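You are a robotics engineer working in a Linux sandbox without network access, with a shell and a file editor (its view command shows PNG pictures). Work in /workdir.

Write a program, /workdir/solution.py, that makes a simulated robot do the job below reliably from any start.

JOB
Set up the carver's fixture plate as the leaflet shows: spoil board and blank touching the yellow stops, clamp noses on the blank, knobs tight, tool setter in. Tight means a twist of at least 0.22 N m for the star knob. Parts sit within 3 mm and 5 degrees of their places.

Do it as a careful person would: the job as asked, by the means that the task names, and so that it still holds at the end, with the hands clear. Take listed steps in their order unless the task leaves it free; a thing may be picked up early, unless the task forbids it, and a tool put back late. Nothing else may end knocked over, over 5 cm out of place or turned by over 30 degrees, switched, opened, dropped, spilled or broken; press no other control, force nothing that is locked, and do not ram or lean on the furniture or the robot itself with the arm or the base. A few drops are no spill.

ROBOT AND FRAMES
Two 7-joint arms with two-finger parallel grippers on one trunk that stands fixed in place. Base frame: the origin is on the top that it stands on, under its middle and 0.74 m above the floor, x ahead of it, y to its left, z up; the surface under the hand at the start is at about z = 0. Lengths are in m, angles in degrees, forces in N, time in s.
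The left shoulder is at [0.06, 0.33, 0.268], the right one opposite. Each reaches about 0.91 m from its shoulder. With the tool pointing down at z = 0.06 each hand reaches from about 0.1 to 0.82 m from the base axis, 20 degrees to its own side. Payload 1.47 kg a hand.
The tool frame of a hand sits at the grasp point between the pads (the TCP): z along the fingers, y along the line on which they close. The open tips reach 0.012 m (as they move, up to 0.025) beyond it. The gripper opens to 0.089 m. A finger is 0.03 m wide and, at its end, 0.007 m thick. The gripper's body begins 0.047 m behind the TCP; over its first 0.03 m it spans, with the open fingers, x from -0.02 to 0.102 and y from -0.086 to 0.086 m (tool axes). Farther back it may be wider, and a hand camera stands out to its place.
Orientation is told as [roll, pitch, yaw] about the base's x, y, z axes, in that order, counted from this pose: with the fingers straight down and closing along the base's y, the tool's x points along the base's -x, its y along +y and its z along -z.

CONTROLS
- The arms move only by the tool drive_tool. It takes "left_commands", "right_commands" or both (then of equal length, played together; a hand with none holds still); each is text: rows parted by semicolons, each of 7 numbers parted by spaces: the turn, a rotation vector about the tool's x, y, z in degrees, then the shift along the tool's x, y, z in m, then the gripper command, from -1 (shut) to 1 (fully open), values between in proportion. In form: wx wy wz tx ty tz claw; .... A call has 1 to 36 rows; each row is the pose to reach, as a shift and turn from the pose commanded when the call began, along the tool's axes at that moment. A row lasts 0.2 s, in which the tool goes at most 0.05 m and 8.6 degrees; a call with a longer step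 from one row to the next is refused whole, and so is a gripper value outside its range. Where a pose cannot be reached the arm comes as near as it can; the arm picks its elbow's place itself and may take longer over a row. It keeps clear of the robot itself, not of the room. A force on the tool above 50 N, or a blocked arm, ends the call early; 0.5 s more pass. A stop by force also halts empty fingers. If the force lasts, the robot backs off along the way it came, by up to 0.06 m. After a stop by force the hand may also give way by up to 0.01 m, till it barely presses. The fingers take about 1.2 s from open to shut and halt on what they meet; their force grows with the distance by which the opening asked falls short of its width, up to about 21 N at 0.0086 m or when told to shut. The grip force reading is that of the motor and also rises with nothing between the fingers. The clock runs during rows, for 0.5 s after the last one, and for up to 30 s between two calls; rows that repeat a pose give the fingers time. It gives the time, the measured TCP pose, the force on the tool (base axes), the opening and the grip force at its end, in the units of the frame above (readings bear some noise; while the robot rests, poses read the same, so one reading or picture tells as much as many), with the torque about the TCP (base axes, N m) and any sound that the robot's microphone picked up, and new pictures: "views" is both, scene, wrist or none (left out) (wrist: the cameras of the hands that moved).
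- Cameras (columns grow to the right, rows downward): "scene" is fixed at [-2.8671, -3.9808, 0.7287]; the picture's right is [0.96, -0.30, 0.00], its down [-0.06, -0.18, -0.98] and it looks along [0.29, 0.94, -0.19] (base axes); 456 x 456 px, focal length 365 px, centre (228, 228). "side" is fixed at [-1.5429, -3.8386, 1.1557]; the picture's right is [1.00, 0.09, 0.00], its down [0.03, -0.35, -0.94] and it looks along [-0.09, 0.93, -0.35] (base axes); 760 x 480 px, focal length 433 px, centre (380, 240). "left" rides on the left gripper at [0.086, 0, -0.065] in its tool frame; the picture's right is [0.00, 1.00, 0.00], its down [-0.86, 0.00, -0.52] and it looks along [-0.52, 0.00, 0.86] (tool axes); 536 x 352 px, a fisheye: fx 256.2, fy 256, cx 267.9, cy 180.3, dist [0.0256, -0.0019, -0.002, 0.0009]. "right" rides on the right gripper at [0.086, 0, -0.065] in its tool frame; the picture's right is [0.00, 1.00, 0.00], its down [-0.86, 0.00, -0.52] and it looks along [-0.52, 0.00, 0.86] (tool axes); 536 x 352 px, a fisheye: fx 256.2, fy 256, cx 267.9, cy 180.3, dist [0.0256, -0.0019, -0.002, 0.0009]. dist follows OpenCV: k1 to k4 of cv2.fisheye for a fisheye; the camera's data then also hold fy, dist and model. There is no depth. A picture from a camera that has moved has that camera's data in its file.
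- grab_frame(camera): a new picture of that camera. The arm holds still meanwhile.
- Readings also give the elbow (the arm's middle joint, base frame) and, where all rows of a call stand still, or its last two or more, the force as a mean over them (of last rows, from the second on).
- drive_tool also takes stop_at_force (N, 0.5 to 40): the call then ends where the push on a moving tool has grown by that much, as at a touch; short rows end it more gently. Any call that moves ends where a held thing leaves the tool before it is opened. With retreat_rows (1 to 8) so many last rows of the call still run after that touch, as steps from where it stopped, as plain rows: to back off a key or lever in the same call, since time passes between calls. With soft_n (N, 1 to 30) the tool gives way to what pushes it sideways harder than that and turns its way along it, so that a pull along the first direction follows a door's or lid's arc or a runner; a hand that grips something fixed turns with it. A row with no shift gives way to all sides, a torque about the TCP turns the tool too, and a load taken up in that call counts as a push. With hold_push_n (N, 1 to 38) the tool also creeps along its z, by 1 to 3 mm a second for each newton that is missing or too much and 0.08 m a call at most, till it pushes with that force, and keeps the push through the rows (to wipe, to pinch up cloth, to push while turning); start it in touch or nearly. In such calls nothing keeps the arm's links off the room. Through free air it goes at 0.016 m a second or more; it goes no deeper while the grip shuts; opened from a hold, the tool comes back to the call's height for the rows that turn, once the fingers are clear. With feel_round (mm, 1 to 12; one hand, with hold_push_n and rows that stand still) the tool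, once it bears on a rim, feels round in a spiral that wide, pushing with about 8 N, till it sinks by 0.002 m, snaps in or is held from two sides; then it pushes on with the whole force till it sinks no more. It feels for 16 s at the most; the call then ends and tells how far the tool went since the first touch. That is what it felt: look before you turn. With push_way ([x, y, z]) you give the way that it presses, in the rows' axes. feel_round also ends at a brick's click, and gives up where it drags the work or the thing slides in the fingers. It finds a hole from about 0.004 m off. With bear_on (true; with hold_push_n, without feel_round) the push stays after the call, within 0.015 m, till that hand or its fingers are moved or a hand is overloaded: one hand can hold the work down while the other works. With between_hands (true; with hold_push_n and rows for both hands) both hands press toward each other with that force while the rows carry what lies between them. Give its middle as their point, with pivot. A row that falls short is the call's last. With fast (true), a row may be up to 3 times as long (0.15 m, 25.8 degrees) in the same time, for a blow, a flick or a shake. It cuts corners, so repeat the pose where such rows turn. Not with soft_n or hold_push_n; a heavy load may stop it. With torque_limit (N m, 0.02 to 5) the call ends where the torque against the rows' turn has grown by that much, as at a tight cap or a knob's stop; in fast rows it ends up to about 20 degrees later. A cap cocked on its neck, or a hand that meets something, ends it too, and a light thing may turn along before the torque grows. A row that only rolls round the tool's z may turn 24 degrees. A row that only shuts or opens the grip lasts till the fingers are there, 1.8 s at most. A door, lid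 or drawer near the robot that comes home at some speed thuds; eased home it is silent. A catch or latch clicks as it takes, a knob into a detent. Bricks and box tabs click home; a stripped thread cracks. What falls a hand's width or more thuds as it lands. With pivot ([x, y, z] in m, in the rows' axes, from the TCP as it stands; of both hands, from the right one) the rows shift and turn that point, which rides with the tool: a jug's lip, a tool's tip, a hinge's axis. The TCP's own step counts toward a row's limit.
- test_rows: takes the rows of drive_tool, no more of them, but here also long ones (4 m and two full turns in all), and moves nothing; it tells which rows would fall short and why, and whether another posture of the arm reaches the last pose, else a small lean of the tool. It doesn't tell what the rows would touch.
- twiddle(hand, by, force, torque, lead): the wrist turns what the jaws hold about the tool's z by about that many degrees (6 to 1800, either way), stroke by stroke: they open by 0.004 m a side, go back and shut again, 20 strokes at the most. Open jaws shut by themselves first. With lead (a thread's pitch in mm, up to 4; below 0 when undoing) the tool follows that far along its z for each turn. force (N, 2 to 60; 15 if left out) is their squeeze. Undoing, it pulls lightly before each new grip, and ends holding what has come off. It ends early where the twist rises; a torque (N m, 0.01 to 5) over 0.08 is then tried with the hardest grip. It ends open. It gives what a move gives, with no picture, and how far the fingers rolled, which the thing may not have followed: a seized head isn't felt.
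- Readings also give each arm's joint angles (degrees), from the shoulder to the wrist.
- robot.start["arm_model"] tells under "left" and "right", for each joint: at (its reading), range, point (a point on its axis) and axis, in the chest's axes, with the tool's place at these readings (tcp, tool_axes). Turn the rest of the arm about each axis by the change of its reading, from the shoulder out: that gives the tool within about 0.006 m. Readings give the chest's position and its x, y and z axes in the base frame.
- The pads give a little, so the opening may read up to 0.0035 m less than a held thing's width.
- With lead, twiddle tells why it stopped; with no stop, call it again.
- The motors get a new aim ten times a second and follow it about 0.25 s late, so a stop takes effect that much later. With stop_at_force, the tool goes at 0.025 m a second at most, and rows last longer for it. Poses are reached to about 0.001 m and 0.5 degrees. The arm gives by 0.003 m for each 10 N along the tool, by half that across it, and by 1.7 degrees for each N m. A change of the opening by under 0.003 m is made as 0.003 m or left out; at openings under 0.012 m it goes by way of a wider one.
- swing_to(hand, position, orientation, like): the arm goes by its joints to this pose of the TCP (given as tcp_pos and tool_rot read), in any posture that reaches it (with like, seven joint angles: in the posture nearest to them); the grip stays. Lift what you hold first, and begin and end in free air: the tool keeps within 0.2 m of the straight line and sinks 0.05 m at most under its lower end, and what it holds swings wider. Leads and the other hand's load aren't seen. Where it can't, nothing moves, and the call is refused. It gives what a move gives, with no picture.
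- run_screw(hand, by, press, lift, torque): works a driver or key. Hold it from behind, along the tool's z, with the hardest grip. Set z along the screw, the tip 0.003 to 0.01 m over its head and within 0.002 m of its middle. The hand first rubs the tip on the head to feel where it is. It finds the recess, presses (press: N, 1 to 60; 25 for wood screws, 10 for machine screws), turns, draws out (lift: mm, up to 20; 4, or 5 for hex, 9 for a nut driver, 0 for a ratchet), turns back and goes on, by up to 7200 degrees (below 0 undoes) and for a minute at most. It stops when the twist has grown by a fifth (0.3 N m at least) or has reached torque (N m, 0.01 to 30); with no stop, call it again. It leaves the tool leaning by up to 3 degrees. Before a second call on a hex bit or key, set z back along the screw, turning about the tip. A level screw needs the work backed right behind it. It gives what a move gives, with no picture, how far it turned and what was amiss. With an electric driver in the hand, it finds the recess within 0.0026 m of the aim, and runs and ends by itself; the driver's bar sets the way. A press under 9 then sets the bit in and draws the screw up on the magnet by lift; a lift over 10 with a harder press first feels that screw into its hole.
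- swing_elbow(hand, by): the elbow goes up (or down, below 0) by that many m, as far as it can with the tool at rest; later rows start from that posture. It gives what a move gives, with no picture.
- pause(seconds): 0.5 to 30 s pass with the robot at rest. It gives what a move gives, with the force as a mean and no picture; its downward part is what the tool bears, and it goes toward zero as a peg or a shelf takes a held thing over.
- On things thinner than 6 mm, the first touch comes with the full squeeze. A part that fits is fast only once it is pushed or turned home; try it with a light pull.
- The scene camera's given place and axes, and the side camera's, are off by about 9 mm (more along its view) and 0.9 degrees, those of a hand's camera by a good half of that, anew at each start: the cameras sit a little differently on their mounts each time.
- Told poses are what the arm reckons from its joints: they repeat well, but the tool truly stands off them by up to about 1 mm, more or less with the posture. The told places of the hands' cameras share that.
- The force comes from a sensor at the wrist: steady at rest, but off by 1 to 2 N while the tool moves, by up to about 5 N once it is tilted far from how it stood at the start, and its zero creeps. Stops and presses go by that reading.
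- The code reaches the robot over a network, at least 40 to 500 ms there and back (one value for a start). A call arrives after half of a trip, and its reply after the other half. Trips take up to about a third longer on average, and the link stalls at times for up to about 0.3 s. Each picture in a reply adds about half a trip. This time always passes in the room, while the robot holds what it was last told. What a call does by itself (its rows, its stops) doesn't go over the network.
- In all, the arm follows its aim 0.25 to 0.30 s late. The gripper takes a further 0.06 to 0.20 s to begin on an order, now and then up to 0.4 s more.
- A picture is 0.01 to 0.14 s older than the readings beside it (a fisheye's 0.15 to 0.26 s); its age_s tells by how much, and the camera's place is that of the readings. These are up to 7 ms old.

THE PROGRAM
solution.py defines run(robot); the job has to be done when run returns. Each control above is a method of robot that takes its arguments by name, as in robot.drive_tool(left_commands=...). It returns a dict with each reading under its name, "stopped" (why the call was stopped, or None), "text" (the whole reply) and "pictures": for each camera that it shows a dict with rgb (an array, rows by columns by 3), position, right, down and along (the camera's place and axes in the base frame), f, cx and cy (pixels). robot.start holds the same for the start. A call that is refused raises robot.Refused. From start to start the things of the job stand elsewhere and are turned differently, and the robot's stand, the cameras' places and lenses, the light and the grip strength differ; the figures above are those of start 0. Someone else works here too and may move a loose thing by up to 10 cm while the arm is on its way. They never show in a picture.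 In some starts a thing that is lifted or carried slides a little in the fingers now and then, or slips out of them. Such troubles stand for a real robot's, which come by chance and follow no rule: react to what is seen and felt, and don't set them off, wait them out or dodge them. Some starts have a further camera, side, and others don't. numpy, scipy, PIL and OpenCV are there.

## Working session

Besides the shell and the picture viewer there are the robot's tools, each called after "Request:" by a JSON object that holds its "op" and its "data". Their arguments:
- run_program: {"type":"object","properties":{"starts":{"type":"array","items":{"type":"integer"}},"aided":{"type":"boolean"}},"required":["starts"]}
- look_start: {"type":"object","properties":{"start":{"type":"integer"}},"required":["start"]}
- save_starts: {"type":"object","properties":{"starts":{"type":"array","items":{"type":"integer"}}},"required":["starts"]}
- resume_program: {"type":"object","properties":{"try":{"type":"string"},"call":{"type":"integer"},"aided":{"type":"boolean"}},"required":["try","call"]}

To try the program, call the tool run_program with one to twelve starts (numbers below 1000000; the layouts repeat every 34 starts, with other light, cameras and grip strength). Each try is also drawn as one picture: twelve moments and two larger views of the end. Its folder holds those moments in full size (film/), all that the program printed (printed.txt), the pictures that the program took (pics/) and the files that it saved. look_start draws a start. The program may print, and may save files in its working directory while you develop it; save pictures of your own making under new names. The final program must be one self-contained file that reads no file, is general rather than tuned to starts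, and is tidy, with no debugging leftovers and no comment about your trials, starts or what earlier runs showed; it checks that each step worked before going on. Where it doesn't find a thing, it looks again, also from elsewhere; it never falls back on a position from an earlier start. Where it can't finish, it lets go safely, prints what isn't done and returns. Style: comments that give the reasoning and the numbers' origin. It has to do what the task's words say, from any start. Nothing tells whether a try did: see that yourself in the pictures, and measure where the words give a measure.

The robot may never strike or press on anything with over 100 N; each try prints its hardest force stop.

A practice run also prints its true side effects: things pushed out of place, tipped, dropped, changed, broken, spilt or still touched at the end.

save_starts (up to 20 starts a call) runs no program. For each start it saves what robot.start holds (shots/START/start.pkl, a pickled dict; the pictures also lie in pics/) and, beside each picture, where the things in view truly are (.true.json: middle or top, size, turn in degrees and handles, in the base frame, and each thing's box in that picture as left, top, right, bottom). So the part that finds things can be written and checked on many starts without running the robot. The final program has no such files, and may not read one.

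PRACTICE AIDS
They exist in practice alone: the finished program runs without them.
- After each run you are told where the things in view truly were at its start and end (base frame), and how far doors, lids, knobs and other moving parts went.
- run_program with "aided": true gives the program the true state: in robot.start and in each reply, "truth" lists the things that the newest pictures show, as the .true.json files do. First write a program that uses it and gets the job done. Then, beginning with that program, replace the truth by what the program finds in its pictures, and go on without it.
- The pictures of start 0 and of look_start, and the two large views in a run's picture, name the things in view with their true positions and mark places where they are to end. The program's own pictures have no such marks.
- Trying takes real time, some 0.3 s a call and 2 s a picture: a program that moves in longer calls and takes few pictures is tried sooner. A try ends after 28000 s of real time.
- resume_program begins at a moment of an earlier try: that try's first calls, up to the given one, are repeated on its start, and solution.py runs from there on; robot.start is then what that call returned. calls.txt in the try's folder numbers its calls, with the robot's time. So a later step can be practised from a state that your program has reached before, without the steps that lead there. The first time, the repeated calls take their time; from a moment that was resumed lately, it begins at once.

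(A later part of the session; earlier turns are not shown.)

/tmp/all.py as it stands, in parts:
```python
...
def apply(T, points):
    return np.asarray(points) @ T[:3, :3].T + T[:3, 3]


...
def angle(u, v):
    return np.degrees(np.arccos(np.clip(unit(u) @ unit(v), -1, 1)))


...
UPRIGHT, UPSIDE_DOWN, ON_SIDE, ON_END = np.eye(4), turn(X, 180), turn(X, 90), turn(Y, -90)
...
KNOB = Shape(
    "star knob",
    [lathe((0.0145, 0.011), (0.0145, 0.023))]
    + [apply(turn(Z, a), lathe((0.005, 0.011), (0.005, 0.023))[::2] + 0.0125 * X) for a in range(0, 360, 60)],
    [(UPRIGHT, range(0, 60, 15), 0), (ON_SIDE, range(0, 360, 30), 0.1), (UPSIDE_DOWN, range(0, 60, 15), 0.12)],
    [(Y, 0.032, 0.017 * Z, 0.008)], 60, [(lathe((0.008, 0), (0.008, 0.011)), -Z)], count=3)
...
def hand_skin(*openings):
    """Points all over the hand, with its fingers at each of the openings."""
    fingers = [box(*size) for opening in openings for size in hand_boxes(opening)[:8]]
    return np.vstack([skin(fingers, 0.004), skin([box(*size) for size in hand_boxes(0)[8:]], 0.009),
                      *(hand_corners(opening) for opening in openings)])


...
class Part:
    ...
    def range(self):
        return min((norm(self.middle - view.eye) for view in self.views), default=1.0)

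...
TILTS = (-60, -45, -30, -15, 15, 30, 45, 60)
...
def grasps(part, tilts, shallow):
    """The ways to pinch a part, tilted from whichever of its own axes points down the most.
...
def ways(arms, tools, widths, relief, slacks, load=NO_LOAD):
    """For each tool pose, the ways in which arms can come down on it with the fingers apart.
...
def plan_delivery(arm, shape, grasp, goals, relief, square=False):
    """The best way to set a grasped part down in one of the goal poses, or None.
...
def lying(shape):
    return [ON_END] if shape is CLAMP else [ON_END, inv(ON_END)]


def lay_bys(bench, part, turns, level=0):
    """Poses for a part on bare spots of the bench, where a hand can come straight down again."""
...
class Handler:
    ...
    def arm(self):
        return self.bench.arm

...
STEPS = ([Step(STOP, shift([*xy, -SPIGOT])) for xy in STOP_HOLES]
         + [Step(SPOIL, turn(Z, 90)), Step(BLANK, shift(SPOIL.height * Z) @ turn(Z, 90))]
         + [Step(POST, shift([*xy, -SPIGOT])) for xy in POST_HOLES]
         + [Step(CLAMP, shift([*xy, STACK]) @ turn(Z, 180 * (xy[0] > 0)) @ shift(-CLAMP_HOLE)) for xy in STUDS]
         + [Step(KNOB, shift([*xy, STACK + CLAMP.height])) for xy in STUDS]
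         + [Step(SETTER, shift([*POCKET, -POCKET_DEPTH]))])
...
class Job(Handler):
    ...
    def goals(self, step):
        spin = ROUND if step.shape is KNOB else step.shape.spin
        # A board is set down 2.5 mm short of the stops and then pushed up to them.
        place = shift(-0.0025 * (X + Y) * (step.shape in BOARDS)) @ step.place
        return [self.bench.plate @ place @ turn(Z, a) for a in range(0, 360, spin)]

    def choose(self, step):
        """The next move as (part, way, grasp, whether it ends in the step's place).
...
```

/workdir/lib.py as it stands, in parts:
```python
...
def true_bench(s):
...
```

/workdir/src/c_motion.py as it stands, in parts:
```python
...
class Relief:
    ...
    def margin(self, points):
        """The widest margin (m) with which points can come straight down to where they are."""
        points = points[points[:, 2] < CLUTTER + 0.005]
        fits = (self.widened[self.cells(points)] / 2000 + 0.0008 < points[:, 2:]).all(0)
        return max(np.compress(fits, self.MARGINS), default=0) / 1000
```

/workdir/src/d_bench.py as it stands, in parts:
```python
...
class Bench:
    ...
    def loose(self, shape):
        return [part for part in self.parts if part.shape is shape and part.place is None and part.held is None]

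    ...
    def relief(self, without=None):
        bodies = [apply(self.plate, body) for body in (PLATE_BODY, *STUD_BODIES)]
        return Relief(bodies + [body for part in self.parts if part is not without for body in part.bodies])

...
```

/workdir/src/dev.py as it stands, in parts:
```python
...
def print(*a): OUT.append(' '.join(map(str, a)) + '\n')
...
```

```bash
cd /workdir && cat src/b_vision.py
```

```text
# --------------------------------------------------------------------------------------- seeing

ANY = "any colour"


def sample(image, uv):
    uv = uv.astype(np.float32)
    flat = uv.reshape(len(uv), -1, 2)
    out = cv2.remap(image, flat[..., 0], flat[..., 1], cv2.INTER_LINEAR, borderMode=cv2.BORDER_REPLICATE)
    return out.reshape(uv.shape[:-1] + image.shape[2:])


def chroma(rgb):
    """Log ratios red/green and green/blue, which shade leaves alone, and log brightness."""
    log = np.log(cv2.GaussianBlur(rgb.astype(np.float32), (0, 0), 0.8) + 3)
    return log[..., 0] - log[..., 1], log[..., 1] - log[..., 2], log[..., 1]


def bench_tint(rgb):
    """The bench's colour ratios in a wide view, which cancel the camera's colour cast.

    Nearly all of such a view is grey or the yellower bench, so the two are split on green/blue.
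    """
    a, b, light = chroma(rgb)
    pale = (abs(a - 0.1) < 0.3) & (abs(b - 0.12) < 0.33) & (light > np.log(60))
    a, b = a[pale], b[pale]
    split = np.percentile(b, [5, 95]).mean()
    for _ in range(6):
        split = (np.median(b[b > split]) + np.median(b[b <= split])) / 2
    return np.median(a[b > split]), np.median(b[b > split])


class View:
    """A hand camera's picture, with the pose of the tool that it rode on."""

    def __init__(self, picture, side, tool, mount, tint):
        self.rgb = np.asarray(picture["rgb"])
        self.focal = np.array([picture["f"], picture.get("fy", picture["f"])])
        self.centre = np.array([picture["cx"], picture["cy"]])
        self.dist = np.asarray(picture["dist"])
        self.side, self.tool = side, tool
        self.set_mount(mount)
        a, b, self.light = chroma(self.rgb)
        self.a, self.b = a - tint[0], b - tint[1]
        self.colour = np.dstack([a, b, 0.6 * self.light])
        # Blur mixes light linearly, so edges are located in gamma-free values.
        self.linear = cv2.GaussianBlur((self.rgb.astype(np.float32) / 255) ** 2.2, (0, 0), 0.5)
        # The lens draws a circle of about 280 px; outside it the picture is black.
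        v, u = np.indices(self.a.shape)
        self.framed = np.hypot(u - self.centre[0], v - self.centre[1]) < 1.03 * self.focal[0]
        self.framed[:2] = self.framed[-2:] = self.framed[:, :2] = self.framed[:, -2:] = False
        self.clear = self.framed.copy()
        self.on_bench = self.framed.copy()
        self.painted = {}
        self.masks = {}

    def set_mount(self, mount):
        self.T = self.tool @ mount
        self.eye = self.T[:3, 3]

    def local(self, points):
        return (np.asarray(points) - self.eye) @ self.T[:3, :3]

    def lens(self, local):
        r = np.hypot(local[..., 0], local[..., 1]) + 1e-12
        theta = np.minimum(np.arctan2(r, local[..., 2]), 1.6)
        bent = theta * np.polyval([*self.dist[::-1], 1], theta ** 2)
        return self.centre + self.focal * local[..., :2] * (bent / r)[..., None]

    def project(self, points):
        return self.lens(self.local(points))

    def ground(self, uv, level):
        """Where the rays through pixels meet a level plane; rays that miss it end far away."""
        d = (np.asarray(uv) - self.centre) / self.focal
        bent = theta = norm(d, axis=-1, keepdims=True) + 1e-12
        for _ in range(4):
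            theta = bent / np.polyval([*self.dist[::-1], 1], theta ** 2)
        ray = np.concatenate([d / bent * np.sin(theta), np.cos(theta)], -1) @ self.T[:3, :3].T
        return self.eye + ray * (level - self.eye[2]) / np.minimum(ray[..., 2:], -1e-3)

    def at(self, mask, uv):
        """A mask's values at pixels, False outside the picture."""
        u, v = np.round(uv[..., 0]).astype(int), np.round(uv[..., 1]).astype(int)
        inside = (u >= 0) & (u < mask.shape[1]) & (v >= 0) & (v < mask.shape[0])
        return inside & mask[v * inside, u * inside]

    def cover(self, bodies, grow=0):
        """The pixels that convex bodies (corners in the base frame) cover."""
        mask = np.zeros(self.a.shape, np.uint8)
        for corners in bodies:
            local = self.local(corners)
            if local[:, 2].max() < 0.005:
                continue
            local[:, 2] = np.maximum(local[:, 2], 0.005)
            rim = local[cv2.convexHull((local[:, :2] / local[:, 2:]).astype(np.float32), returnPoints=False)[:, 0]]
            # Straight edges bend in a fisheye, so each is drawn in pieces.
            t = np.linspace(0, 1, 2 + 60 // len(rim), endpoint=False)[:, None]
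            rim = (rim[:, None] * (1 - t) + np.roll(rim, -1, 0)[:, None] * t).reshape(-1, 3)
            cv2.fillPoly(mask, [np.round(self.lens(rim) * 8).astype(np.int32)], 1, shift=3)
        return cv2.dilate(mask, disc(grow)) > 0

    def mask(self, shape):
        """How much each pixel looks like the shape's colour, from 0 to 1.

        The limits lie between the parts' typical ratios against the bench: yellow (0.2, 1.4),
        red (1.3, -0.1), blue (-0.6, -0.8), green (-0.85, 0.35), wood (0.2, 0.1), any grey
        (-0.1, -0.25). They lean toward grey because glare pales the colours.
        """
        shape = shape.kind
        if shape not in self.masks:
            a, b = self.a, self.b
            if shape is STOP:
                m = ramp(b - 0.6 * np.maximum(a, 0), 0.3, 0.55) * ramp(a, -0.35, -0.2) * ramp(a, 0.7, 0.5)
            elif shape is POST:
                m = ramp(a - 0.8 * b, 0.35, 0.6) * ramp(a, 0.22, 0.38)
            elif shape is CLAMP:
                m = ramp(-a - b, 0.55, 0.8) * ramp(-b, 0.33, 0.45)
            elif shape is SETTER:
                m = ramp(b - a, 0.08, 0.28) * ramp(-a, 0.1, 0.24)
            elif shape is KNOB:
                m = self.knob_mask()
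            else:
                m = ramp(a - 0.25 * b, 0.05, 0.11) * ramp(a, 0.5, 0.38) * ramp(b, 0.55, 0.42)
            self.masks[shape] = m.astype(np.float32)
        return self.masks[shape]

    def knob_mask(self):
        """A knob is colourless and darker than what lies round it; in glare only a little darker.

        Its sides take the bench's tint, but are 1.7 darker (log units) where shadows are 1.1 at most.
        """
        small = cv2.resize(self.light, None, fx=0.25, fy=0.25, interpolation=cv2.INTER_AREA)
        around = cv2.morphologyEx(small, cv2.MORPH_CLOSE, np.ones((25, 25), np.uint8))
        darker = cv2.resize(around, self.light.shape[::-1]) - self.light
        grey = ramp(np.hypot(self.a + 0.09, self.b + 0.25), 0.26, 0.16)
        on_bench = ramp(darker, 0.12, 0.3) * ramp(-self.b, 0.09, 0.17) * self.on_bench
        side = ramp(darker, 1.15, 1.45) * ramp(np.hypot(self.a + 0.03, self.b + 0.08), 0.2, 0.12)
        return np.maximum(grey * np.maximum(ramp(darker, 0.55, 0.85), on_bench), side)

    def wood_kind(self, patch):
        """Against the bench round it, the blank is 0.0 yellower and 0.5 darker (log units),
        the spoil board 0.06 and 0.25, the block 0.19 and 0.05."""
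        around = (cv2.dilate(patch.astype(np.uint8), disc(14)) > 0) & self.clear & (abs(self.a) < 0.06) & (abs(self.b) < 0.12)
        tone = np.median(self.b[patch])
        if around.sum() > 50:
            darker = np.percentile(self.light[around], 70) - np.median(self.light[patch])
            tone += 0.08 * (0.38 - darker) - np.median(self.b[around])
        return BLANK if tone < 0.028 else SPOIL if tone < 0.135 else BLOCK

    def edges(self, shape, uv, normal, search):
        """How far along each outward normal the shape's colour ends (px), and where it does.

        In place of a shape, DARK asks for the end of a dark patch and ANY for any change of colour.
        """
        steps = np.arange(-search - 3, search + 3.1, 0.5)
        along = uv[:, None] + normal[:, None] * steps[:, None]
        image = self.colour if shape is ANY else -self.light / 0.6 if shape is DARK else self.mask(shape)
        total = np.cumsum(sample(image, along), 1)
        k = np.arange(6, len(steps) - 6)
        drop = (total[:, k - 1] - total[:, k - 5] - total[:, k + 4] + total[:, k]) / 4
        if shape is ANY:
            change = norm(drop, axis=2)
            drop = (change == maximum_filter1d(change, 7, axis=1)) * change / (change + 0.08)
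        best = (drop - 0.15 * abs(steps[k]) / search).argmax(1)
        offset, found = steps[k][best], drop[np.arange(len(uv)), best] > 0.5
        # The true edge lies where the colour is half way from the inside's to the outside's.
        for _ in range(2):
            across = offset[:, None] + np.linspace(-2.5, 2.5, 11)
            colours = sample(self.linear, uv[:, None] + normal[:, None] * across[..., None])
            span = colours[:, :1] - colours[:, -1:]
            share = ((colours - colours[:, -1:]) * span).sum(2) / ((span ** 2).sum(2) + 1e-9)
            share = np.clip(share, 0, 1)
            offset = offset + np.clip(0.5 * (share.sum(1) - 0.5) - 2.5, -1, 1)
        return offset, found

    def outline(self, shape, T):
        """Points (part frame) on the visible outline, their pixels and their outward normals."""
        local = [self.local(apply(T, piece)) for piece in shape.pieces]
        flat = [self.focal * p[:, :2] / np.maximum(p[:, 2:], 0.01) for p in local]
        hulls = [cv2.convexHull(p.astype(np.float32), returnPoints=False)[:, 0] for p in flat]
        rims = [p[hull] for p, hull in zip(flat, hulls)]
        sides = [np.roll(rim, -1, 0) - rim for rim in rims]
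        points, ahead = [], []
        for n, (piece, hull) in enumerate(zip(shape.pieces, hulls)):
            ends = np.r_[0, np.cumsum(norm(sides[n], axis=1))]
            spots = np.arange(0.5, ends[-1], max(1.5, ends[-1] / 250))
            i = np.searchsorted(ends, spots) - 1
            t = ((spots - ends[i]) / (ends[i + 1] - ends[i]))[:, None]
            spot, free = rims[n][i] + t * sides[n][i], np.ones(len(i), bool)
            for m in set(range(len(rims))) - {n}:
                outward = unit(sides[m])[:, ::-1] * (1, -1)
                free &= ((spot[:, None] - rims[m]) * outward).sum(2).max(1) > 0.7
            start, end = piece[hull[i]], piece[np.roll(hull, -1)[i]]
            points.append((start + t * (end - start))[free])
            ahead.append((start + t * (end - start) + 0.0005 * unit(end - start))[free])
        points = np.vstack(points)
        uv = self.project(apply(T, points))
        normal = unit(self.project(apply(T, np.vstack(ahead))) - uv)[:, ::-1] * (1, -1)
        seen = self.at(self.usable(shape), uv)
        return points[seen], uv[seen], normal[seen]

    def usable(self, shape):
        """Pixels that are neither hidden nor painted in the shape's colour."""
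        return self.clear & ~self.painted[shape.kind] if shape.kind in self.painted else self.clear

    def silhouette(self, shape, T):
        """The shape's own colour as a small 0/1 picture, and that picture's top left pixel."""
        rims = [self.project(apply(T, piece)) for piece in shape.pieces]
        if shape.radius > 0.08:
            rims = [self.project(apply(T, shape.skin[::7]))]
        origin = np.floor(np.vstack(rims).min(0)).astype(int)
        size = np.ceil(np.vstack(rims).max(0)).astype(int) - origin + 1
        image = np.zeros(size[::-1], np.float32)
        sight = unit(self.eye - apply(T, shape.middle))
        marks = [self.project(apply(T, c)) for c, facing in shape.marks if sight @ T[:3, :3] @ facing > 0.15]
        for value, group in ((1, rims), (0, marks)):
            for rim in group:
                cv2.fillConvexPoly(image, cv2.convexHull(np.round((rim - origin) * 8).astype(np.int32)), value, shift=3)
        return image, origin

    def agreement(self, shape, T):
        """Shares of the silhouette that are in plain sight, and of those that have the colour."""
        image, origin = self.silhouette(shape, T)
        uv = np.argwhere(image > 0)[:, ::-1] + origin
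        uv = uv[self.at(self.usable(shape), uv)]
        return len(uv) / max(image.sum(), 1), self.mask(shape)[uv[:, 1], uv[:, 0]].mean() if len(uv) else 0.0


# How far a pose may stray from its first guess: shifts along, then turns (radians) about x, y, z.
RESTING = np.array([0.05, 0.05, 0.0003, 0.004, 0.004, 0.5])
ANYHOW = np.array([0.05, 0.05, 0.006, 0.3, 0.3, 0.5])


def fit(shape, guess, views, leeway=RESTING, axes=np.eye(3), searches=(8, 5, 3, 3), colour=None):
    """Move a pose until the shape's outline lies on the edges in the views.

    Returns the pose and its misfit: 0 if every outline point has an edge on it, 1 if none has
    one within 1.5 px. Blur fattens or thins a shape, so each view gets an outline width of its
    own; all but the last may also slip a little, as the arm's error differs with its posture.
    """
    T, state = guess, np.zeros(6 + 3 * len(views))
    pivot = apply(guess, shape.middle)
    prior = np.r_[leeway, [0.3, 0.4, 0.4] * (len(views) - 1), 0.3, 0.01, 0.01] ** -2.0
    for search in (*searches, None):
        rows, gaps, total = [], [], 0
        for n, view in enumerate(views):
            points, uv, normal = view.outline(shape, T)
            if len(points) < 8:
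                continue
            own = np.kron(np.eye(len(views))[n], np.c_[np.ones(len(uv)), normal])
            offset, found = view.edges(colour or shape, uv + normal * (own @ state[6:])[:, None], normal, search or 3)
            total += len(points)
            world = apply(T, points)
            moves = [*axes.T, *(np.cross(axis, world - apply(T, shape.middle)) for axis in axes.T)]
            slopes = [((view.project(world + 1e-5 * move) - uv) * normal).sum(1) / 1e-5 for move in moves]
            rows.append(np.c_[np.transpose(slopes), own][found])
            gaps.append(offset[found])
        if not rows:
            return T, 1.0
        rows, gaps = np.vstack(rows), np.concatenate(gaps)
        if search is None:
            return T, 1 - np.maximum(1 - (gaps / 1.5) ** 2, 0).sum() / total
        step = np.zeros(len(state))
        for scale in (search, search / 2, search / 4, search / 5):
            # Neighbouring edge points err together, so each counts as if it were good to 1 px only.
            weight = 1 / (1 + ((gaps - rows @ step) / scale) ** 2) ** 2
            step = np.linalg.solve(rows.T * weight @ rows + np.diag(prior), rows.T @ (weight * gaps) - prior * state)
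        state += step
        T = (shift(pivot + axes @ state[:3]) @ pose(Rotation.from_rotvec(axes @ state[3:6]).as_matrix())
             @ shift(-pivot) @ guess)


def blobs(mask, least):
    """(pixels, middle) of each patch of a mask that is at least so large, the largest first."""
    count, labels, stats, middles = cv2.connectedComponentsWithStats(mask.astype(np.uint8))
    order = 1 + np.argsort(-stats[1:, cv2.CC_STAT_AREA])
    return [(labels == k, middles[k]) for k in order if stats[k, cv2.CC_STAT_AREA] >= least]


def guess_poses(view, shape, patch, levels):
    """The few resting poses that best account for a patch of colour, each with its rarity."""
    pixels = np.argwhere(patch)[:, ::-1]
    low, high, middle = pixels.min(0), pixels.max(0), pixels.mean(0)
    rim = int(1.3 * shape.radius * view.focal[0] / norm(view.ground(middle, max(levels)) - view.eye)) + 4
    # A covered pixel counts +1 if it belongs to the patch, -1 if it has another colour, 0 if hidden.
    evidence = np.where(patch, 1, np.minimum(2 * view.mask(shape) - 1, 0)) * view.usable(shape)
    evidence = np.pad(evidence.astype(np.float32), rim)[low[1]:high[1] + 2 * rim + 1, low[0]:high[0] + 2 * rim + 1]
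    scored = []
    for level, (turned, yaws, rarity) in itertools.product(levels, shape.rests):
        for yaw in yaws:
            rest = turn(Z, yaw) @ turned
            height = apply(shape.resting(rest, (0, 0), level), shape.middle)[2]
            image, origin = view.silhouette(shape, shape.resting(rest, view.ground(middle, height), level))
            if (np.array(image.shape) <= evidence.shape).all():
                _, score, _, corner = cv2.minMaxLoc(cv2.matchTemplate(evidence, image, cv2.TM_CCORR))
                spot = view.ground(middle + low - rim + corner - origin, height)
                scored.append((score * (1 - rarity), shape.resting(rest, spot, level), rarity + 0.1 * (level > min(levels))))
    scored.sort(key=lambda guess: -guess[0])
    guesses = []
    for score, T, rarity in scored:
        fresh = all(norm(rotation_between(T, other)) > 0.5 or abs(T[2, 3] - other[2, 3]) > 0.005 for other, _ in guesses)
        # The upright pose is always tried, as it is by far the likeliest.
        first_upright = T[2, 2] > 0.9 and not any(other[2, 2] > 0.9 for other, _ in guesses)
        if score > 0 and (first_upright or (fresh and len(guesses) < 4 and score > 0.8 * scored[0][0])):
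            guesses.append((T, rarity))
    return guesses


def hole_doubt(view, T):
    """A clamp's outline is nearly the same both ways round; the dark hole tells its nose end."""
    if abs(T[2, 2]) < 0.7:
        return 0.0
    face = lathe((0.002, 0.01 * (T[2, 2] > 0)))
    hole, other = (view.project(apply(T, face + sign * CLAMP_HOLE)) for sign in (1, -1))
    blue = view.light + np.log(view.mask(CLAMP) + 0.3)
    return 0.3 * ramp(sample(blue, hole).mean() - sample(blue, other).mean(), -0.1, 0.2)


class Part:
    """One thing on the bench, in the pose that best suits the views that show it.

    held: its pose in the tool frame while it is in a hand; place: its pose on the plate once fitted.
    """

    def __init__(self, shape, guesses, views):
        self.shape, self.held, self.place, self.handled = shape, None, None, False
        self.settle(guesses, views)

    def settle(self, guesses, views):
        def tried(T, rarity, leeway):
            T, misfit = fit(self.shape, T, views, leeway)
            doubt = hole_doubt(views[-1], T) if self.shape is CLAMP else 0
            return misfit + rarity + doubt, misfit, T, rarity

        results = sorted((tried(T, rarity, RESTING) for T, rarity in guesses), key=lambda result: result[0])
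        self.guesses = [(T, rarity) for _, _, T, rarity in results]
        if results[0][1] > 0.25 and spread(views, apply(results[0][2], self.shape.middle)) > 25:
            # It may lean on something, which only views from different sides can tell.
            results += [tried(T, rarity + 0.13, ANYHOW) for T, rarity in self.guesses[:3]]
        _, self.misfit, self.T, _ = min(results, key=lambda result: result[0])
        self.views = views

    def take_in(self, sighting):
        """Weigh a new sighting together with the earlier views that bear it out."""
        earlier = [view for view in self.views if sighting.shown_in(view)]
        earlier.sort(key=lambda view: -norm(view.eye - sighting.middle))
        kept = self.guesses[:1] if earlier and self.shape is sighting.shape else []
        self.shape = sighting.shape
        self.settle(sighting.guesses + kept, earlier[-2:] + sighting.views)

    def shown_in(self, view):
        seen, coloured = view.agreement(self.shape, self.T)
        return seen > 0.6 and coloured > 0.55

    @property
    def middle(self):
        return apply(self.T, self.shape.middle)

    @property
    def range(self):
        return min((norm(self.middle - view.eye) for view in self.views), default=1.0)

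    @property
    def certain(self):
        """Seen from close by; anything but a plain upright pose also needs a second view."""
        return self.range < 0.27 and self.misfit < 0.45 and (self.lean < 3 or spread(self.views, self.middle) > 25)

    @property
    def lean(self):
        return angle(self.T[:3, 2], Z)

    @property
    def bodies(self):
        return [apply(self.T, piece) for piece in (*self.shape.pieces, *(corners for corners, _ in self.shape.marks))]


def spread(views, point):
    """The widest angle between the lines on which views see a point."""
    return max(angle(a.eye - point, b.eye - point) for a in views for b in views)


def sight_circle(view, plate, xy, radius, shape):
    """The pixel of the middle of a ring or hole on the plate, or None if its rim isn't all seen."""
    spokes = lathe((1, 0))
    centre = np.array([*xy, 0.0])
    for search in (5, 2):
        rim = centre + radius * spokes
        uv = view.project(apply(plate, rim))
        outward = view.project(apply(plate, rim + 0.001 * spokes)) - uv
        if not view.at(view.clear, uv).all():
            return None
        offset, found = view.edges(shape, uv, unit(outward), search)
        grown = 0.001 * offset / norm(outward, axis=1)
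        for limit in (0.003, 0.001, 0.0005):
            if found.sum() < 19:
                return None
            terms = np.c_[spokes[:, :2], np.ones(len(spokes))]
            change = np.linalg.lstsq(terms[found], grown[found], rcond=None)[0]
            found &= abs(grown - terms @ change) < limit
        centre[:2] += change[:2]
    return view.project(apply(plate, centre)) if found.sum() >= 19 and abs(change[2]) < 0.0012 else None


def find_plate(views):
    """A rough pose of the plate from its pattern of coloured rings, or None."""
    marks = [(shape, view.ground(middle, PLATE_TOP)[:2]) for view in views for shape in (STOP, POST, SETTER)
             for _, middle in blobs((view.mask(shape) > 0.5) & view.clear, 20)]
    if not marks:
        return None
    spots = np.array([spot for _, spot in marks])
    rings = np.array([xy for xy, _, _ in RINGS])
    alike = np.array([[shape is colour for shape, _ in marks] for _, _, colour in RINGS])
    best = (4.0, None)
    for (i, m), (j, n) in itertools.combinations(np.argwhere(alike), 2):
        drawn, seen = rings[j] - rings[i], spots[n] - spots[m]
        if i == j or abs(norm(drawn) - norm(seen)) > 0.012:
            continue
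        T = turn(Z, np.degrees(np.arctan2(seen[1], seen[0]) - np.arctan2(drawn[1], drawn[0])))
        T[:3, 3] = [*((spots[m] + spots[n] - T[:2, :2] @ (rings[i] + rings[j])) / 2), PLATE_TOP]
        gaps = norm((rings @ T[:2, :2].T + T[:2, 3])[:, None] - spots, axis=2) + ~alike
        score = np.maximum(1 - (gaps.min(1) / 0.015) ** 2, 0).sum()
        if score > best[0]:
            best = (score, T)
    return best[1]


def calibrate(views, plate):
    """The camera's true mount and the plate's pose, from views with the wrist turned in between.

    A mount error turns with the wrist while the plate stays put, which tells the two apart; the
    rings' known spacing gives the camera's height. Returns the mount, the plate and the rms (px).
    """
    def unpack(v):
        return (CAMERA_MOUNT @ pose(Rotation.from_rotvec(v[3:6]).as_matrix(), v[:3]),
                shift([v[6], v[7], 0]) @ plate @ turn(Z, np.degrees(v[8])))

    def gaps(v):
        mount, found = unpack(v)
        for view in views:
            view.set_mount(mount)
        errors = [view.project(apply(found, [*xy, 0])) - uv for view, xy, uv in sightings]
        return np.r_[np.ravel(errors), v[:3] / 0.01, v[3:6] / 0.02]

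    sightings, v = [], np.zeros(9)
    for view in views:
        rough = find_plate([view])
        if rough is not None:
            sightings += [(view, xy, uv) for xy, radius, shape in RINGS
                          if (uv := sight_circle(view, rough, xy, radius, shape)) is not None]
    for _ in range(3):
        if len(sightings) < 12:
            return None, None, np.inf
        result = least_squares(gaps, v, x_scale=0.001, loss="soft_l1", f_scale=0.4)
        v, errors = result.x, gaps(result.x)[:-6]
        sightings = [(view, xy, uv) for view in views for xy, radius, shape in CIRCLES
                     if (uv := sight_circle(view, unpack(v)[1], xy, radius, shape)) is not None]
    return *unpack(v), np.sqrt(np.mean(errors ** 2))


def plate_seen_from(view, plate, near):
    """The plate as this one view has it, best near a point: cancels the arm's posture error."""
    rows, gaps = [], []
    for xy, radius, shape in CIRCLES:
        uv = sight_circle(view, plate, xy, radius, shape)
        if uv is not None:
            spot = apply(plate, [*xy, 0])
            error = 0.2 + 4 * norm((spot - near)[:2])
            rows.append((view.project(spot + 1e-4 * np.eye(3)) - view.project(spot)).T / 1e-4 / error)
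            gaps.append((uv - view.project(spot)) / error)
    if len(rows) < 2:
        return plate
    rows, gaps = np.vstack(rows), np.concatenate(gaps)
    # The arm is told to within about 1 mm, and most of that is already in its own calibration.
    move = least_squares(lambda d: np.r_[rows @ d - gaps, d / (0.001, 0.001, 0.0005)], np.zeros(3),
                         x_scale=0.001, loss="soft_l1").x
    return shift(move) @ plate


def bench_share(views, points):
    """For points on the bench's level: how often they have its colour, and how often they are seen."""
    hits, seen = 0, 0
    for view in views:
        uv = view.project(points)
        visible = view.at(view.clear, uv)
        hits = hits + (visible & view.at((abs(view.a) < 0.11) & (abs(view.b) < 0.125), uv))
        seen = seen + visible
    return hits, seen


def bench_edge(views, start, direction, across):
    """How far from start the bench's colour reaches along a direction, over a strip across it."""
    steps = np.arange(0, 0.9, 0.005)
    points = start + steps[:, None, None] * direction + across[:, None] * np.cross(Z, direction)
    hits, seen = bench_share(views, points)
    # The edge is where the evidence for the bench's colour stops adding up.
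    last = np.cumsum(hits.sum(1) - 0.3 * seen.sum(1)).argmax()
    return steps[last] if hits[last].any() and seen[last + 1:last + 8].sum() >= 20 else None


def find_leaflet(views, plate):
    """The leaflet's pose: bench colour lies just outside its foot and lower sides, none inside."""
    foot, side = np.linspace(-0.205, 0.205, 30), np.linspace(0.005, 0.1, 10)
    slope = unit(LEAFLET_BODY[1] - LEAFLET_BODY[0])

    def border(inset):
        return np.vstack([np.outer(foot, Y) + inset * (slope if inset > 0 else X)]
                         + [np.outer(side, slope) + sign * (0.21 - inset) * Y for sign in (1, -1)])

    best = plate @ shift([0.19, 0, -PLATE_TOP])
    for inset, reach, swing, count in ((0.02, 0.14, 6, 15), (0.008, 0.024, 3, 9), (0.003, 0.006, 1, 7)):
        steps = np.linspace(-reach, reach, count)
        poses = [best @ shift([x, y, 0]) @ turn(Z, a) for x in steps for y in steps for a in np.linspace(-swing, swing, 5)]
        inside, outside = (np.array([apply(T, points) for T in poses]) for points in (border(inset), border(-inset)))
        scores = bench_share(views, outside)[0].sum(1) - 2 * bench_share(views, inside)[0].sum(1)
        best = poses[scores.argmax()]
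    return best
```

```bash
cd /workdir && cat t10.py; cat lib.py; cat build.sh; cat ed.py; cat cl.py; cat tr.py
```

```text
from lib import *
for s in map(int,sys.argv[1:]):
    b=true_bench(s);j=Job.__new__(Job);j.bench=b;j.part=None;b.inspect=lambda p:None;out=[];t0=time.time()
    for step in STEPS:
        shape,place=step
        if not b.loose(shape):continue
        for k in range(4):
            try:p,way,g,direct=j.choose(step)
            except Trouble as e:
                p=b.loose(shape)[0];out.append(f'!!{shape.name}{p.middle[:2].round(2)}l{p.lean:.0f}');direct=True;break
            b.arm=way.arm;tilt=angle(way.tool[:3,2],-Z)
            out.append(f"{p.shape.name.split()[-1][:3]}{way.arm.side[0].upper()}{'' if tilt<2 else round(tilt)}{'' if direct else '>'}{'' if way.cost<2 else f'({way.cost:.1f})'}")
            if direct:break
            R=b.relief(p);w=plan_delivery(way.arm,p.shape,g,lay_bys(b,p,[UPRIGHT]),R) or plan_delivery(way.arm,p.shape,g,lay_bys(b,p,lying(p.shape)),R)
            p.T=w.tool@g.held
        p.place=place;p.T=b.plate@place
    print(s,' '.join(out),f'{time.time()-t0:.0f}s',flush=True)
import glob,pickle,time,sys
exec(compile('\n'.join(open(f).read() for f in sorted(glob.glob('/workdir/src/[a-z]_*.py'))),'/tmp/all.py','exec'))
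open('/tmp/all.py','w').write('\n'.join(open(f).read() for f in sorted(glob.glob('/workdir/src/[a-z]_*.py'))))
np.set_printoptions(precision=4,suppress=True,linewidth=170)
def load(run):
    log=pickle.load(open(glob.glob(f'/workdir/runs/{run}/log.pkl')[0],'rb'))
    for _,_,r in log:
        if isinstance(r,dict):
            for p in r['pictures'].values(): p['rgb']=cv2.imdecode(np.frombuffer(p['rgb'],np.uint8),1)
    return log
class Fake:
    """kinematic stand-in: moves as told, no pictures"""
    class Refused(Exception):pass
    def __init__(s,start): s.start=start
NAMES={'yellow stop':STOP,'red heel post':POST,'blue strap clamp':CLAMP,'spoil board':SPOIL,'thick carving blank':BLANK,'green tool setter':SETTER,'star knob':KNOB,'drilled post block':BLOCK}
def bench_of(log):
    """Bench calibrated from a log's first pictures; returns it and the index after calibration"""
    b=Bench(Fake(log[0][2]));b.overviews=[a.view() for a in b.arms];b.plate=find_plate(b.overviews)
    pics=[(i,next(iter(r['pictures']))) for i,(n,kw,r) in enumerate(log) if i and isinstance(r,dict) and r['pictures']]
    while b.plate is None:
        b.overviews.append(view_at(b,log,pics.pop(0)[0]));b.plate=find_plate(b.overviews[-1:])
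    b.measure_room();b.rms=[]
    for k in range(2):
        vs=[view_at(b,log,pics.pop(0)[0]) for _ in range(4)];a=b.arm
        a.mount,a.plate,e=calibrate(vs,b.plate);b.set_plate(a.plate);b.rms.append(e)
        for v in b.overviews+vs:
            if v.side==a.side:v.set_mount(a.mount)
        b.overviews+=vs
    b.measure_room()
    return b,[i for i,_ in pics]
def view_at(b,log,i):
    r=log[i][2];a=[a for a in b.arms if a.side in r['pictures']][0]
    for x in b.arms:x.read(r)
    b.arm=a;a.picture=a.view
    if a.plate is not None:b.set_plate(a.plate)
    return b.look()
def truth_of(log,upto=None):
    T={}
    for _,_,r in log[:upto]:
        if isinstance(r,dict):
            for t in r.get('truth',[]):T[t['name'],tuple(t['centre'])]=t
    return list(T.values())
def draw(v,parts,sc=2,dim=True):
    im=v.rgb[...,::-1].copy()
    if dim: im[~v.clear]=im[~v.clear]//2
    im=cv2.resize(im,None,fx=sc,fy=sc,interpolation=cv2.INTER_CUBIC)
    for p in parts:
        _,uv,_=v.outline(p.shape,p.T)
        for u in uv[::2]:cv2.circle(im,tuple(np.round((u+.5)*sc-.5).astype(int)),0,(255,0,255),-1)
    return np.ascontiguousarray(im[::-1,::-1])
def sheet(path,ims,cols):
    h=max(i.shape[0] for i in ims);w=max(i.shape[1] for i in ims)
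    ims=[np.pad(i,((0,h-i.shape[0]),(0,w-i.shape[1]),(0,0))) for i in ims]
    while len(ims)%cols: ims.append(ims[0]*0)
    cv2.imwrite(path,np.vstack([np.hstack(ims[i:i+cols]) for i in range(0,len(ims),cols)]))
def compare(p,T):
    c=[t for t in T if NAMES.get(t['name']) is p.shape]
    if not c:return f'{p.shape.name:14s} {p.middle} no truth'
    t=min(c,key=lambda t:norm(p.middle-t['centre']))
    per={CLAMP:360,KNOB:60,SPOIL:180,BLANK:180,BLOCK:180}.get(p.shape)
    dy=((np.degrees(np.arctan2(p.T[1,0],p.T[0,0]))-t['yaw']-90*(p.shape is CLAMP)+per/2)%per-per/2) if per else 0
    return f"{p.shape.name:14s} {p.middle[:2].round(3)} err {np.round((p.middle-t['centre'])*1000,1)} dyaw {dy:.1f} lean {p.lean:.0f}/{t['tilt']} misfit {p.misfit:.2f} range {p.range:.2f} n{len(p.views)}"
def crop(v,shape,T,size=300,label='',mask=False):
    c=v.project(apply(T,shape.middle));r=max(np.abs(v.project(apply(T,shape.corners))-c).max()*1.25,14);sc=size/2/r
    M=np.array([[-sc,0,size/2+sc*c[0]],[0,-sc,size/2+sc*c[1]]])
    src=v.rgb[...,::-1] if not mask else cv2.cvtColor((v.mask(shape)*255).astype(np.uint8),cv2.COLOR_GRAY2BGR)
    im=cv2.warpAffine(np.ascontiguousarray(src),M,(size,size),flags=cv2.INTER_CUBIC)
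    if not mask: im=np.clip(im*(200/max(np.percentile(im,90),60)),0,255).astype(np.uint8)
    _,uv,n=v.outline(shape,T)
    if len(uv):
        o,f=v.edges(shape,uv,n,3)
        for u in uv:cv2.circle(im,tuple(np.round(M@[*u,1]).astype(int)),1,(255,0,255),-1)
        for u in (uv+n*o[:,None])[f]:cv2.circle(im,tuple(np.round(M@[*u,1]).astype(int)),1,(0,255,0),-1)
    cv2.putText(im,label,(2,12),0,.42,(0,0,0),3);cv2.putText(im,label,(2,12),0,.42,(255,255,255),1)
    return im
def dev(*a):print(*a)
def true_bench(s):
    import cam
    d=cam.start(s);b=Bench(Fake(d));T=cam.truth(s)
    b.overviews=[a.view() for a in b.arms];b.plate=find_plate(b.overviews)
    if b.plate is None:b.plate=shift([.3326,{9:.098,19:.1}[s],.018])
    b.plate=shift([.3326 if b.plate[0,3]>.31 else .28,round(b.plate[1,3],1),.018])
    b.measure_room();b.room.left=b.plate[1,3]+.6
    for t in T:
        if t['name']=='leaflet':b.room.leaflet=shift([*t['centre'][:2],0])@turn(Z,t['yaw']+90)@shift([-.0965,0,0])
    if not any(t['name']=='drilled post block' for t in T):T.append(dict(name='drilled post block',centre=[b.plate[0,3]+.12,b.plate[1,3]+.273,.01],yaw=90,tilt=0))
    for t in T:
        sh=NAMES.get(t['name'])
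        if sh is None:continue
        p=Part.__new__(Part);p.shape=sh;p.held=p.place=None;p.misfit=0;p.views=[]
        p.T=sh.resting(turn(Z,t['yaw']+90*(sh is CLAMP))@turn(Y,t['tilt']),t['centre'],0);b.parts.append(p)
    for a in b.arms:a.q=REST
    return b
#!/bin/bash
# ./build.sh [final | experiment.py]
cd /workdir
join() { for f in "$@"; do cat $f; echo; echo; done | sed -e :a -e '/^\n*$/{$d;N;ba' -e '}'; }
if [ "$1" = final ]; then join src/[a-z]_*.py > solution.py; else join src/[a-z]_*.py $1 src/dev.py > solution.py; fi
python3 -m py_compile solution.py && wc -l solution.py
def sub(path, old, new, count=1):
    path='/workdir/src/'+path if '/' not in path else path
    s=open(path).read()
    assert s.count(old)==count, (path, old, s.count(old))
    open(path,'w').write(s.replace(old,new))
def between(path, a, b, new):
    path='/workdir/src/'+path
    s=open(path).read()
    assert s.count(a)==1,(a,s.count(a))
    i=s.index(a); j=s.index(b,i+1) if b else len(s)
    open(path,'w').write(s[:i]+new+s[j:])
A,B,C,D,E,F='a_parts.py','b_vision.py','c_motion.py','d_bench.py','e_plans.py','f_job.py'
# compact call list: python3 cl.py run from to
import sys,glob,pickle,numpy as np
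log=pickle.load(open(glob.glob(f'/workdir/runs/{sys.argv[1]}/log.pkl')[0],'rb'))
a,b=int(sys.argv[2]),int(sys.argv[3])
for i in range(a,min(b+1,len(log))):
    n,kw,r=log[i]
    if not isinstance(r,dict): print(i,n,'REFUSED',r[:150]);continue
    h=kw.get('hand') or kw.get('camera') or ('left' if 'left_commands' in kw else 'right')
    rows=kw.get(h+'_commands','').count(';')+1
    o={k:(np.round(v,2).tolist() if not isinstance(v,str) else v) for k,v in kw.items() if k not in('hand','left_commands','right_commands','position','orientation','like') and v!='none'}
    print(i,n[:5],h[0],rows,o or '',f"t{r['time_s']:.0f}",np.round(np.array(r[h+'_tcp_pos'])*1000,1).tolist(),r[h+'_tool_rot'],'F',r[h+'_force'],'o',round(r[h+'_opening']*1000,1),'g',r[h+'_gripper_force'],(r['stopped'] or '')[:90],r.get('sound',''), *([r[h+'_joint angles']] if len(sys.argv)>4 else []))
# truth of named things over time: python3 tr.py run name [from to]
import sys,glob,pickle
log=pickle.load(open(glob.glob(f'/workdir/runs/{sys.argv[1]}/log.pkl')[0],'rb'))
a,b=(int(sys.argv[3]),int(sys.argv[4])) if len(sys.argv)>3 else (0,len(log))
seen=set()
for i,(n,kw,r) in enumerate(log[:b+1]):
    if isinstance(r,dict) and i>=a:
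        for t in r.get('truth',[]):
            k=(t['name'],tuple(t['centre']),t['yaw'],t['tilt'])
            if any(s in t['name'] for s in sys.argv[2].split(',')) and k not in seen and (r['pictures'] or len(sys.argv)>3):
                seen.add(k);print(i,*k)
```

```bash
cd /workdir && export OMP_NUM_THREADS=1 && cat > t37.py <<'EOF'
from lib import *
# detail of planner dry run for one layout
s=int(sys.argv[1]);want=sys.argv[2]
b=true_bench(s);j=Job.__new__(Job);j.bench=b;j.part=None;b.inspect=lambda p:None
print('plate',b.plate[:3,3])
for p in b.parts:print(p.shape.name,p.middle,round(p.lean),round(np.degrees(np.arctan2(p.T[1,0],p.T[0,0]))), 'axis',p.T[:3,2].round(2))
for step in STEPS:
    shape,place=step
    if not b.loose(shape):continue
    if want in shape.name:
      for k in range(4):
        try:p,way,g,direct=j.choose(step)
        except Trouble as e:
            p=b.loose(shape)[0];print('!!',shape.name,p.middle,e)
            R=b.relief(p)
            for tilts,sh in (((0,),False),(TILTS,False),((0,*TILTS),True)):
                G=list(grasps(p,tilts,sh));W=ways(b.arms,[g.tool for g in G],[g.width for g in G],R,(0.008,0.005,0.003))
                m=[R.margin(apply(g.tool,hand_skin(g.width,round(g.width+.006,4)))) for g in G]
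                print('  grasps',len(G),'roomy',sum(x>0 for x in m),'ways',sum(map(len,W)),'deliv',sum(plan_delivery(w.arm,p.shape,g,j.goals(step),R,shape is KNOB) is not None for g,ws in zip(G,W) for w in ws))
            break
        print(p.shape.name,p.middle,round(p.lean),way.arm.side,'tilt',round(angle(way.tool[:3,2],-Z)),'width',g.width,direct)
        b.arm=way.arm
        if direct:break
        R=b.relief(p);w=plan_delivery(way.arm,p.shape,g,lay_bys(b,p,[UPRIGHT]),R) or plan_delivery(way.arm,p.shape,g,lay_bys(b,p,lying(p.shape)),R)
        p.T=w.tool@g.held
    else:p=b.loose(shape)[0]
    p.place=place;p.T=b.plate@place
EOF
(python3 t37.py 0 stop; python3 t37.py 8 blank) > /tmp/a.txt 2>&1 & (python3 t37.py 18 post;python3 t37.py 10 clamp) > /tmp/b.txt 2>&1; wait; cat /tmp/a.txt /tmp/b.txt
```

```text
plate [ 0.3326 -0.1     0.018 ]
yellow stop [0.533 0.228 0.008] 90 -79 axis [ 0.19 -0.98  0.  ]
red heel post [0.614  0.264  0.0205] 0 148 axis [0. 0. 1.]
strap clamp [ 0.474 -0.451  0.005] 0 49 axis [0. 0. 1.]
yellow stop [0.325 0.307 0.018] 0 171 axis [0. 0. 1.]
red heel post [ 0.186 -0.003  0.011] 90 91 axis [-0.02  1.    0.  ]
strap clamp [ 0.34  -0.363  0.005] 0 -142 axis [0. 0. 1.]
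yellow stop [0.629 0.112 0.018] 0 94 axis [0. 0. 1.]
red heel post [0.445  0.329  0.0205] 0 36 axis [0. 0. 1.]
strap clamp [ 0.16  -0.243  0.005] 0 98 axis [0. 0. 1.]
spoil board [0.095 0.149 0.005] 0 168 axis [0. 0. 1.]
blank [0.346 0.154 0.009] 0 -84 axis [0. 0. 1.]
tool setter [ 0.168  -0.48    0.0155] 0 41 axis [0. 0. 1.]
star knob [ 0.363  -0.462   0.0115] 0 110 axis [0. 0. 1.]
star knob [ 0.417  -0.549   0.0115] 0 112 axis [0. 0. 1.]
star knob [ 0.175  -0.375   0.0115] 0 -22 axis [0. 0. 1.]
post block [0.4526 0.173  0.01  ] 0 90 axis [0. 0. 1.]
yellow stop [0.325 0.307 0.018] 0 left tilt 0 width 0.016 True
yellow stop [0.629 0.112 0.018] 0 left tilt 15 width 0.016 True
yellow stop [0.533 0.228 0.008] 90 left tilt 0 width 0.036 False
yellow stop [0.58  0.18  0.008] 90 left tilt 0 width 0.016 False
yellow stop [0.54  0.34  0.008] 90 left tilt 0 width 0.016 False
yellow stop [0.6   0.34  0.008] 90 left tilt 0 width 0.016 False
plate [0.3326 0.     0.018 ]
yellow stop [0.159 0.202 0.018] 0 51 axis [0. 0. 1.]
red heel post [0.339  0.407  0.0205] 0 -87 axis [0. 0. 1.]
strap clamp [ 0.181 -0.409  0.005] 0 -130 axis [0. 0. 1.]
yellow stop [0.463 0.459 0.018] 0 124 axis [0. 0. 1.]
red heel post [0.537 0.378 0.011] 90 -8 axis [ 0.99 -0.14  0.  ]
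strap clamp [ 0.361 -0.495  0.005] 0 41 axis [0. 0. 1.]
yellow stop [0.466 0.389 0.018] 0 -129 axis [0. 0. 1.]
red heel post [0.18   0.152  0.0205] 0 96 axis [0. 0. 1.]
strap clamp [ 0.394 -0.213  0.005] 0 37 axis [0. 0. 1.]
spoil board [0.267 0.266 0.005] 0 -90 axis [0. 0. 1.]
blank [0.38  0.278 0.009] 0 -109 axis [0. 0. 1.]
tool setter [ 0.349  -0.32    0.0155] 0 -35 axis [0. 0. 1.]
star knob [ 0.297  -0.227   0.0115] 0 36 axis [0. 0. 1.]
star knob [ 0.457  -0.312   0.0115] 0 107 axis [0. 0. 1.]
star knob [ 0.14   -0.208   0.0115] 0 -55 axis [0. 0. 1.]
post block [0.4526 0.273  0.01  ] 0 90 axis [0. 0. 1.]
red heel post [0.339  0.407  0.0205] 0 left tilt 0 width 0.022 False
!! blank [0.38  0.278 0.009] no hand can get at it
  grasps 6 roomy 0 ways 0 deliv 0
  grasps 34 roomy 0 ways 0 deliv 0
  grasps 46 roomy 0 ways 0 deliv 0
plate [ 0.28  -0.1    0.018]
yellow stop [0.399 0.113 0.018] 0 -29 axis [0. 0. 1.]
red heel post [0.354  0.422  0.0205] 0 -142 axis [0. 0. 1.]
strap clamp [ 0.18  -0.454  0.005] 0 42 axis [0. 0. 1.]
yellow stop [0.189 0.298 0.018] 0 7 axis [0. 0. 1.]
red heel post [0.539 0.311 0.011] 90 82 axis [0.14 0.99 0.  ]
strap clamp [ 0.499 -0.433  0.005] 0 -18 axis [0. 0. 1.]
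yellow stop [ 0.095 -0.028  0.018] 0 -160 axis [0. 0. 1.]
red heel post [ 0.451  -0.016   0.0205] 0 -111 axis [0. 0. 1.]
strap clamp [ 0.425 -0.158  0.005] 0 -59 axis [0. 0. 1.]
spoil board [0.209 0.23  0.005] 0 -104 axis [0. 0. 1.]
blank [0.32  0.255 0.009] 0 -90 axis [0. 0. 1.]
tool setter [ 0.195  -0.251   0.0155] 0 87 axis [0. 0. 1.]
star knob [ 0.305  -0.344   0.0115] 0 -90 axis [0. 0. 1.]
star knob [ 0.092  -0.436   0.0115] 0 27 axis [0. 0. 1.]
star knob [ 0.407  -0.317   0.0115] 0 144 axis [0. 0. 1.]
post block [0.441 0.25  0.01 ] 0 -99 axis [0. 0. 1.]
red heel post [0.354  0.422  0.0205] 0 left tilt 0 width 0.022 True
red heel post [ 0.451  -0.016   0.0205] 0 left tilt 0 width 0.022 True
red heel post [0.539 0.311 0.011] 90 left tilt 0 width 0.041 False
red heel post [0.58  0.34  0.011] 90 left tilt 0 width 0.041 False
red heel post [0.58  0.28  0.011] 90 left tilt 0 width 0.041 False
red heel post [0.58  0.34  0.011] 90 left tilt 0 width 0.041 False
plate [ 0.3326 -0.1     0.018 ]
yellow stop [0.584 0.189 0.018] 0 -169 axis [0. 0. 1.]
red heel post [0.545  0.129  0.0205] 0 -126 axis [0. 0. 1.]
strap clamp [ 0.334 -0.345  0.005] 0 20 axis [0. 0. 1.]
yellow stop [ 0.086 -0.024  0.018] 0 5 axis [0. 0. 1.]
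red heel post [ 0.47   -0.07    0.0205] 0 36 axis [0. 0. 1.]
strap clamp [ 0.143 -0.104  0.005] 0 -30 axis [0. 0. 1.]
yellow stop [0.536 0.324 0.018] 0 -65 axis [0. 0. 1.]
red heel post [0.143  0.016  0.0205] 0 -116 axis [0. 0. 1.]
strap clamp [ 0.574 -0.417  0.005] 0 155 axis [0. 0. 1.]
spoil board [0.163 0.19  0.005] 0 80 axis [0. 0. 1.]
blank [0.291 0.187 0.009] 0 -87 axis [0. 0. 1.]
tool setter [ 0.175  -0.312   0.0155] 0 22 axis [0. 0. 1.]
star knob [ 0.485  -0.433   0.0115] 0 88 axis [0. 0. 1.]
star knob [ 0.231  -0.416   0.0115] 0 -26 axis [0. 0. 1.]
star knob [ 0.33   -0.482   0.0115] 0 145 axis [0. 0. 1.]
post block [0.4526 0.173  0.01  ] 0 90 axis [0. 0. 1.]
strap clamp [ 0.334 -0.345  0.005] 0 right tilt 0 width 0.024 True
strap clamp [ 0.143 -0.104  0.005] 0 right tilt 0 width 0.024 True
star knob [ 0.485  -0.433   0.0115] 0 right tilt 0 width 0.032 False
!! strap clamp [ 0.574 -0.417  0.005] no hand can get at it
  grasps 6 roomy 6 ways 0 deliv 0
  grasps 36 roomy 36 ways 0 deliv 0
  grasps 48 roomy 48 ways 0 deliv 0
```

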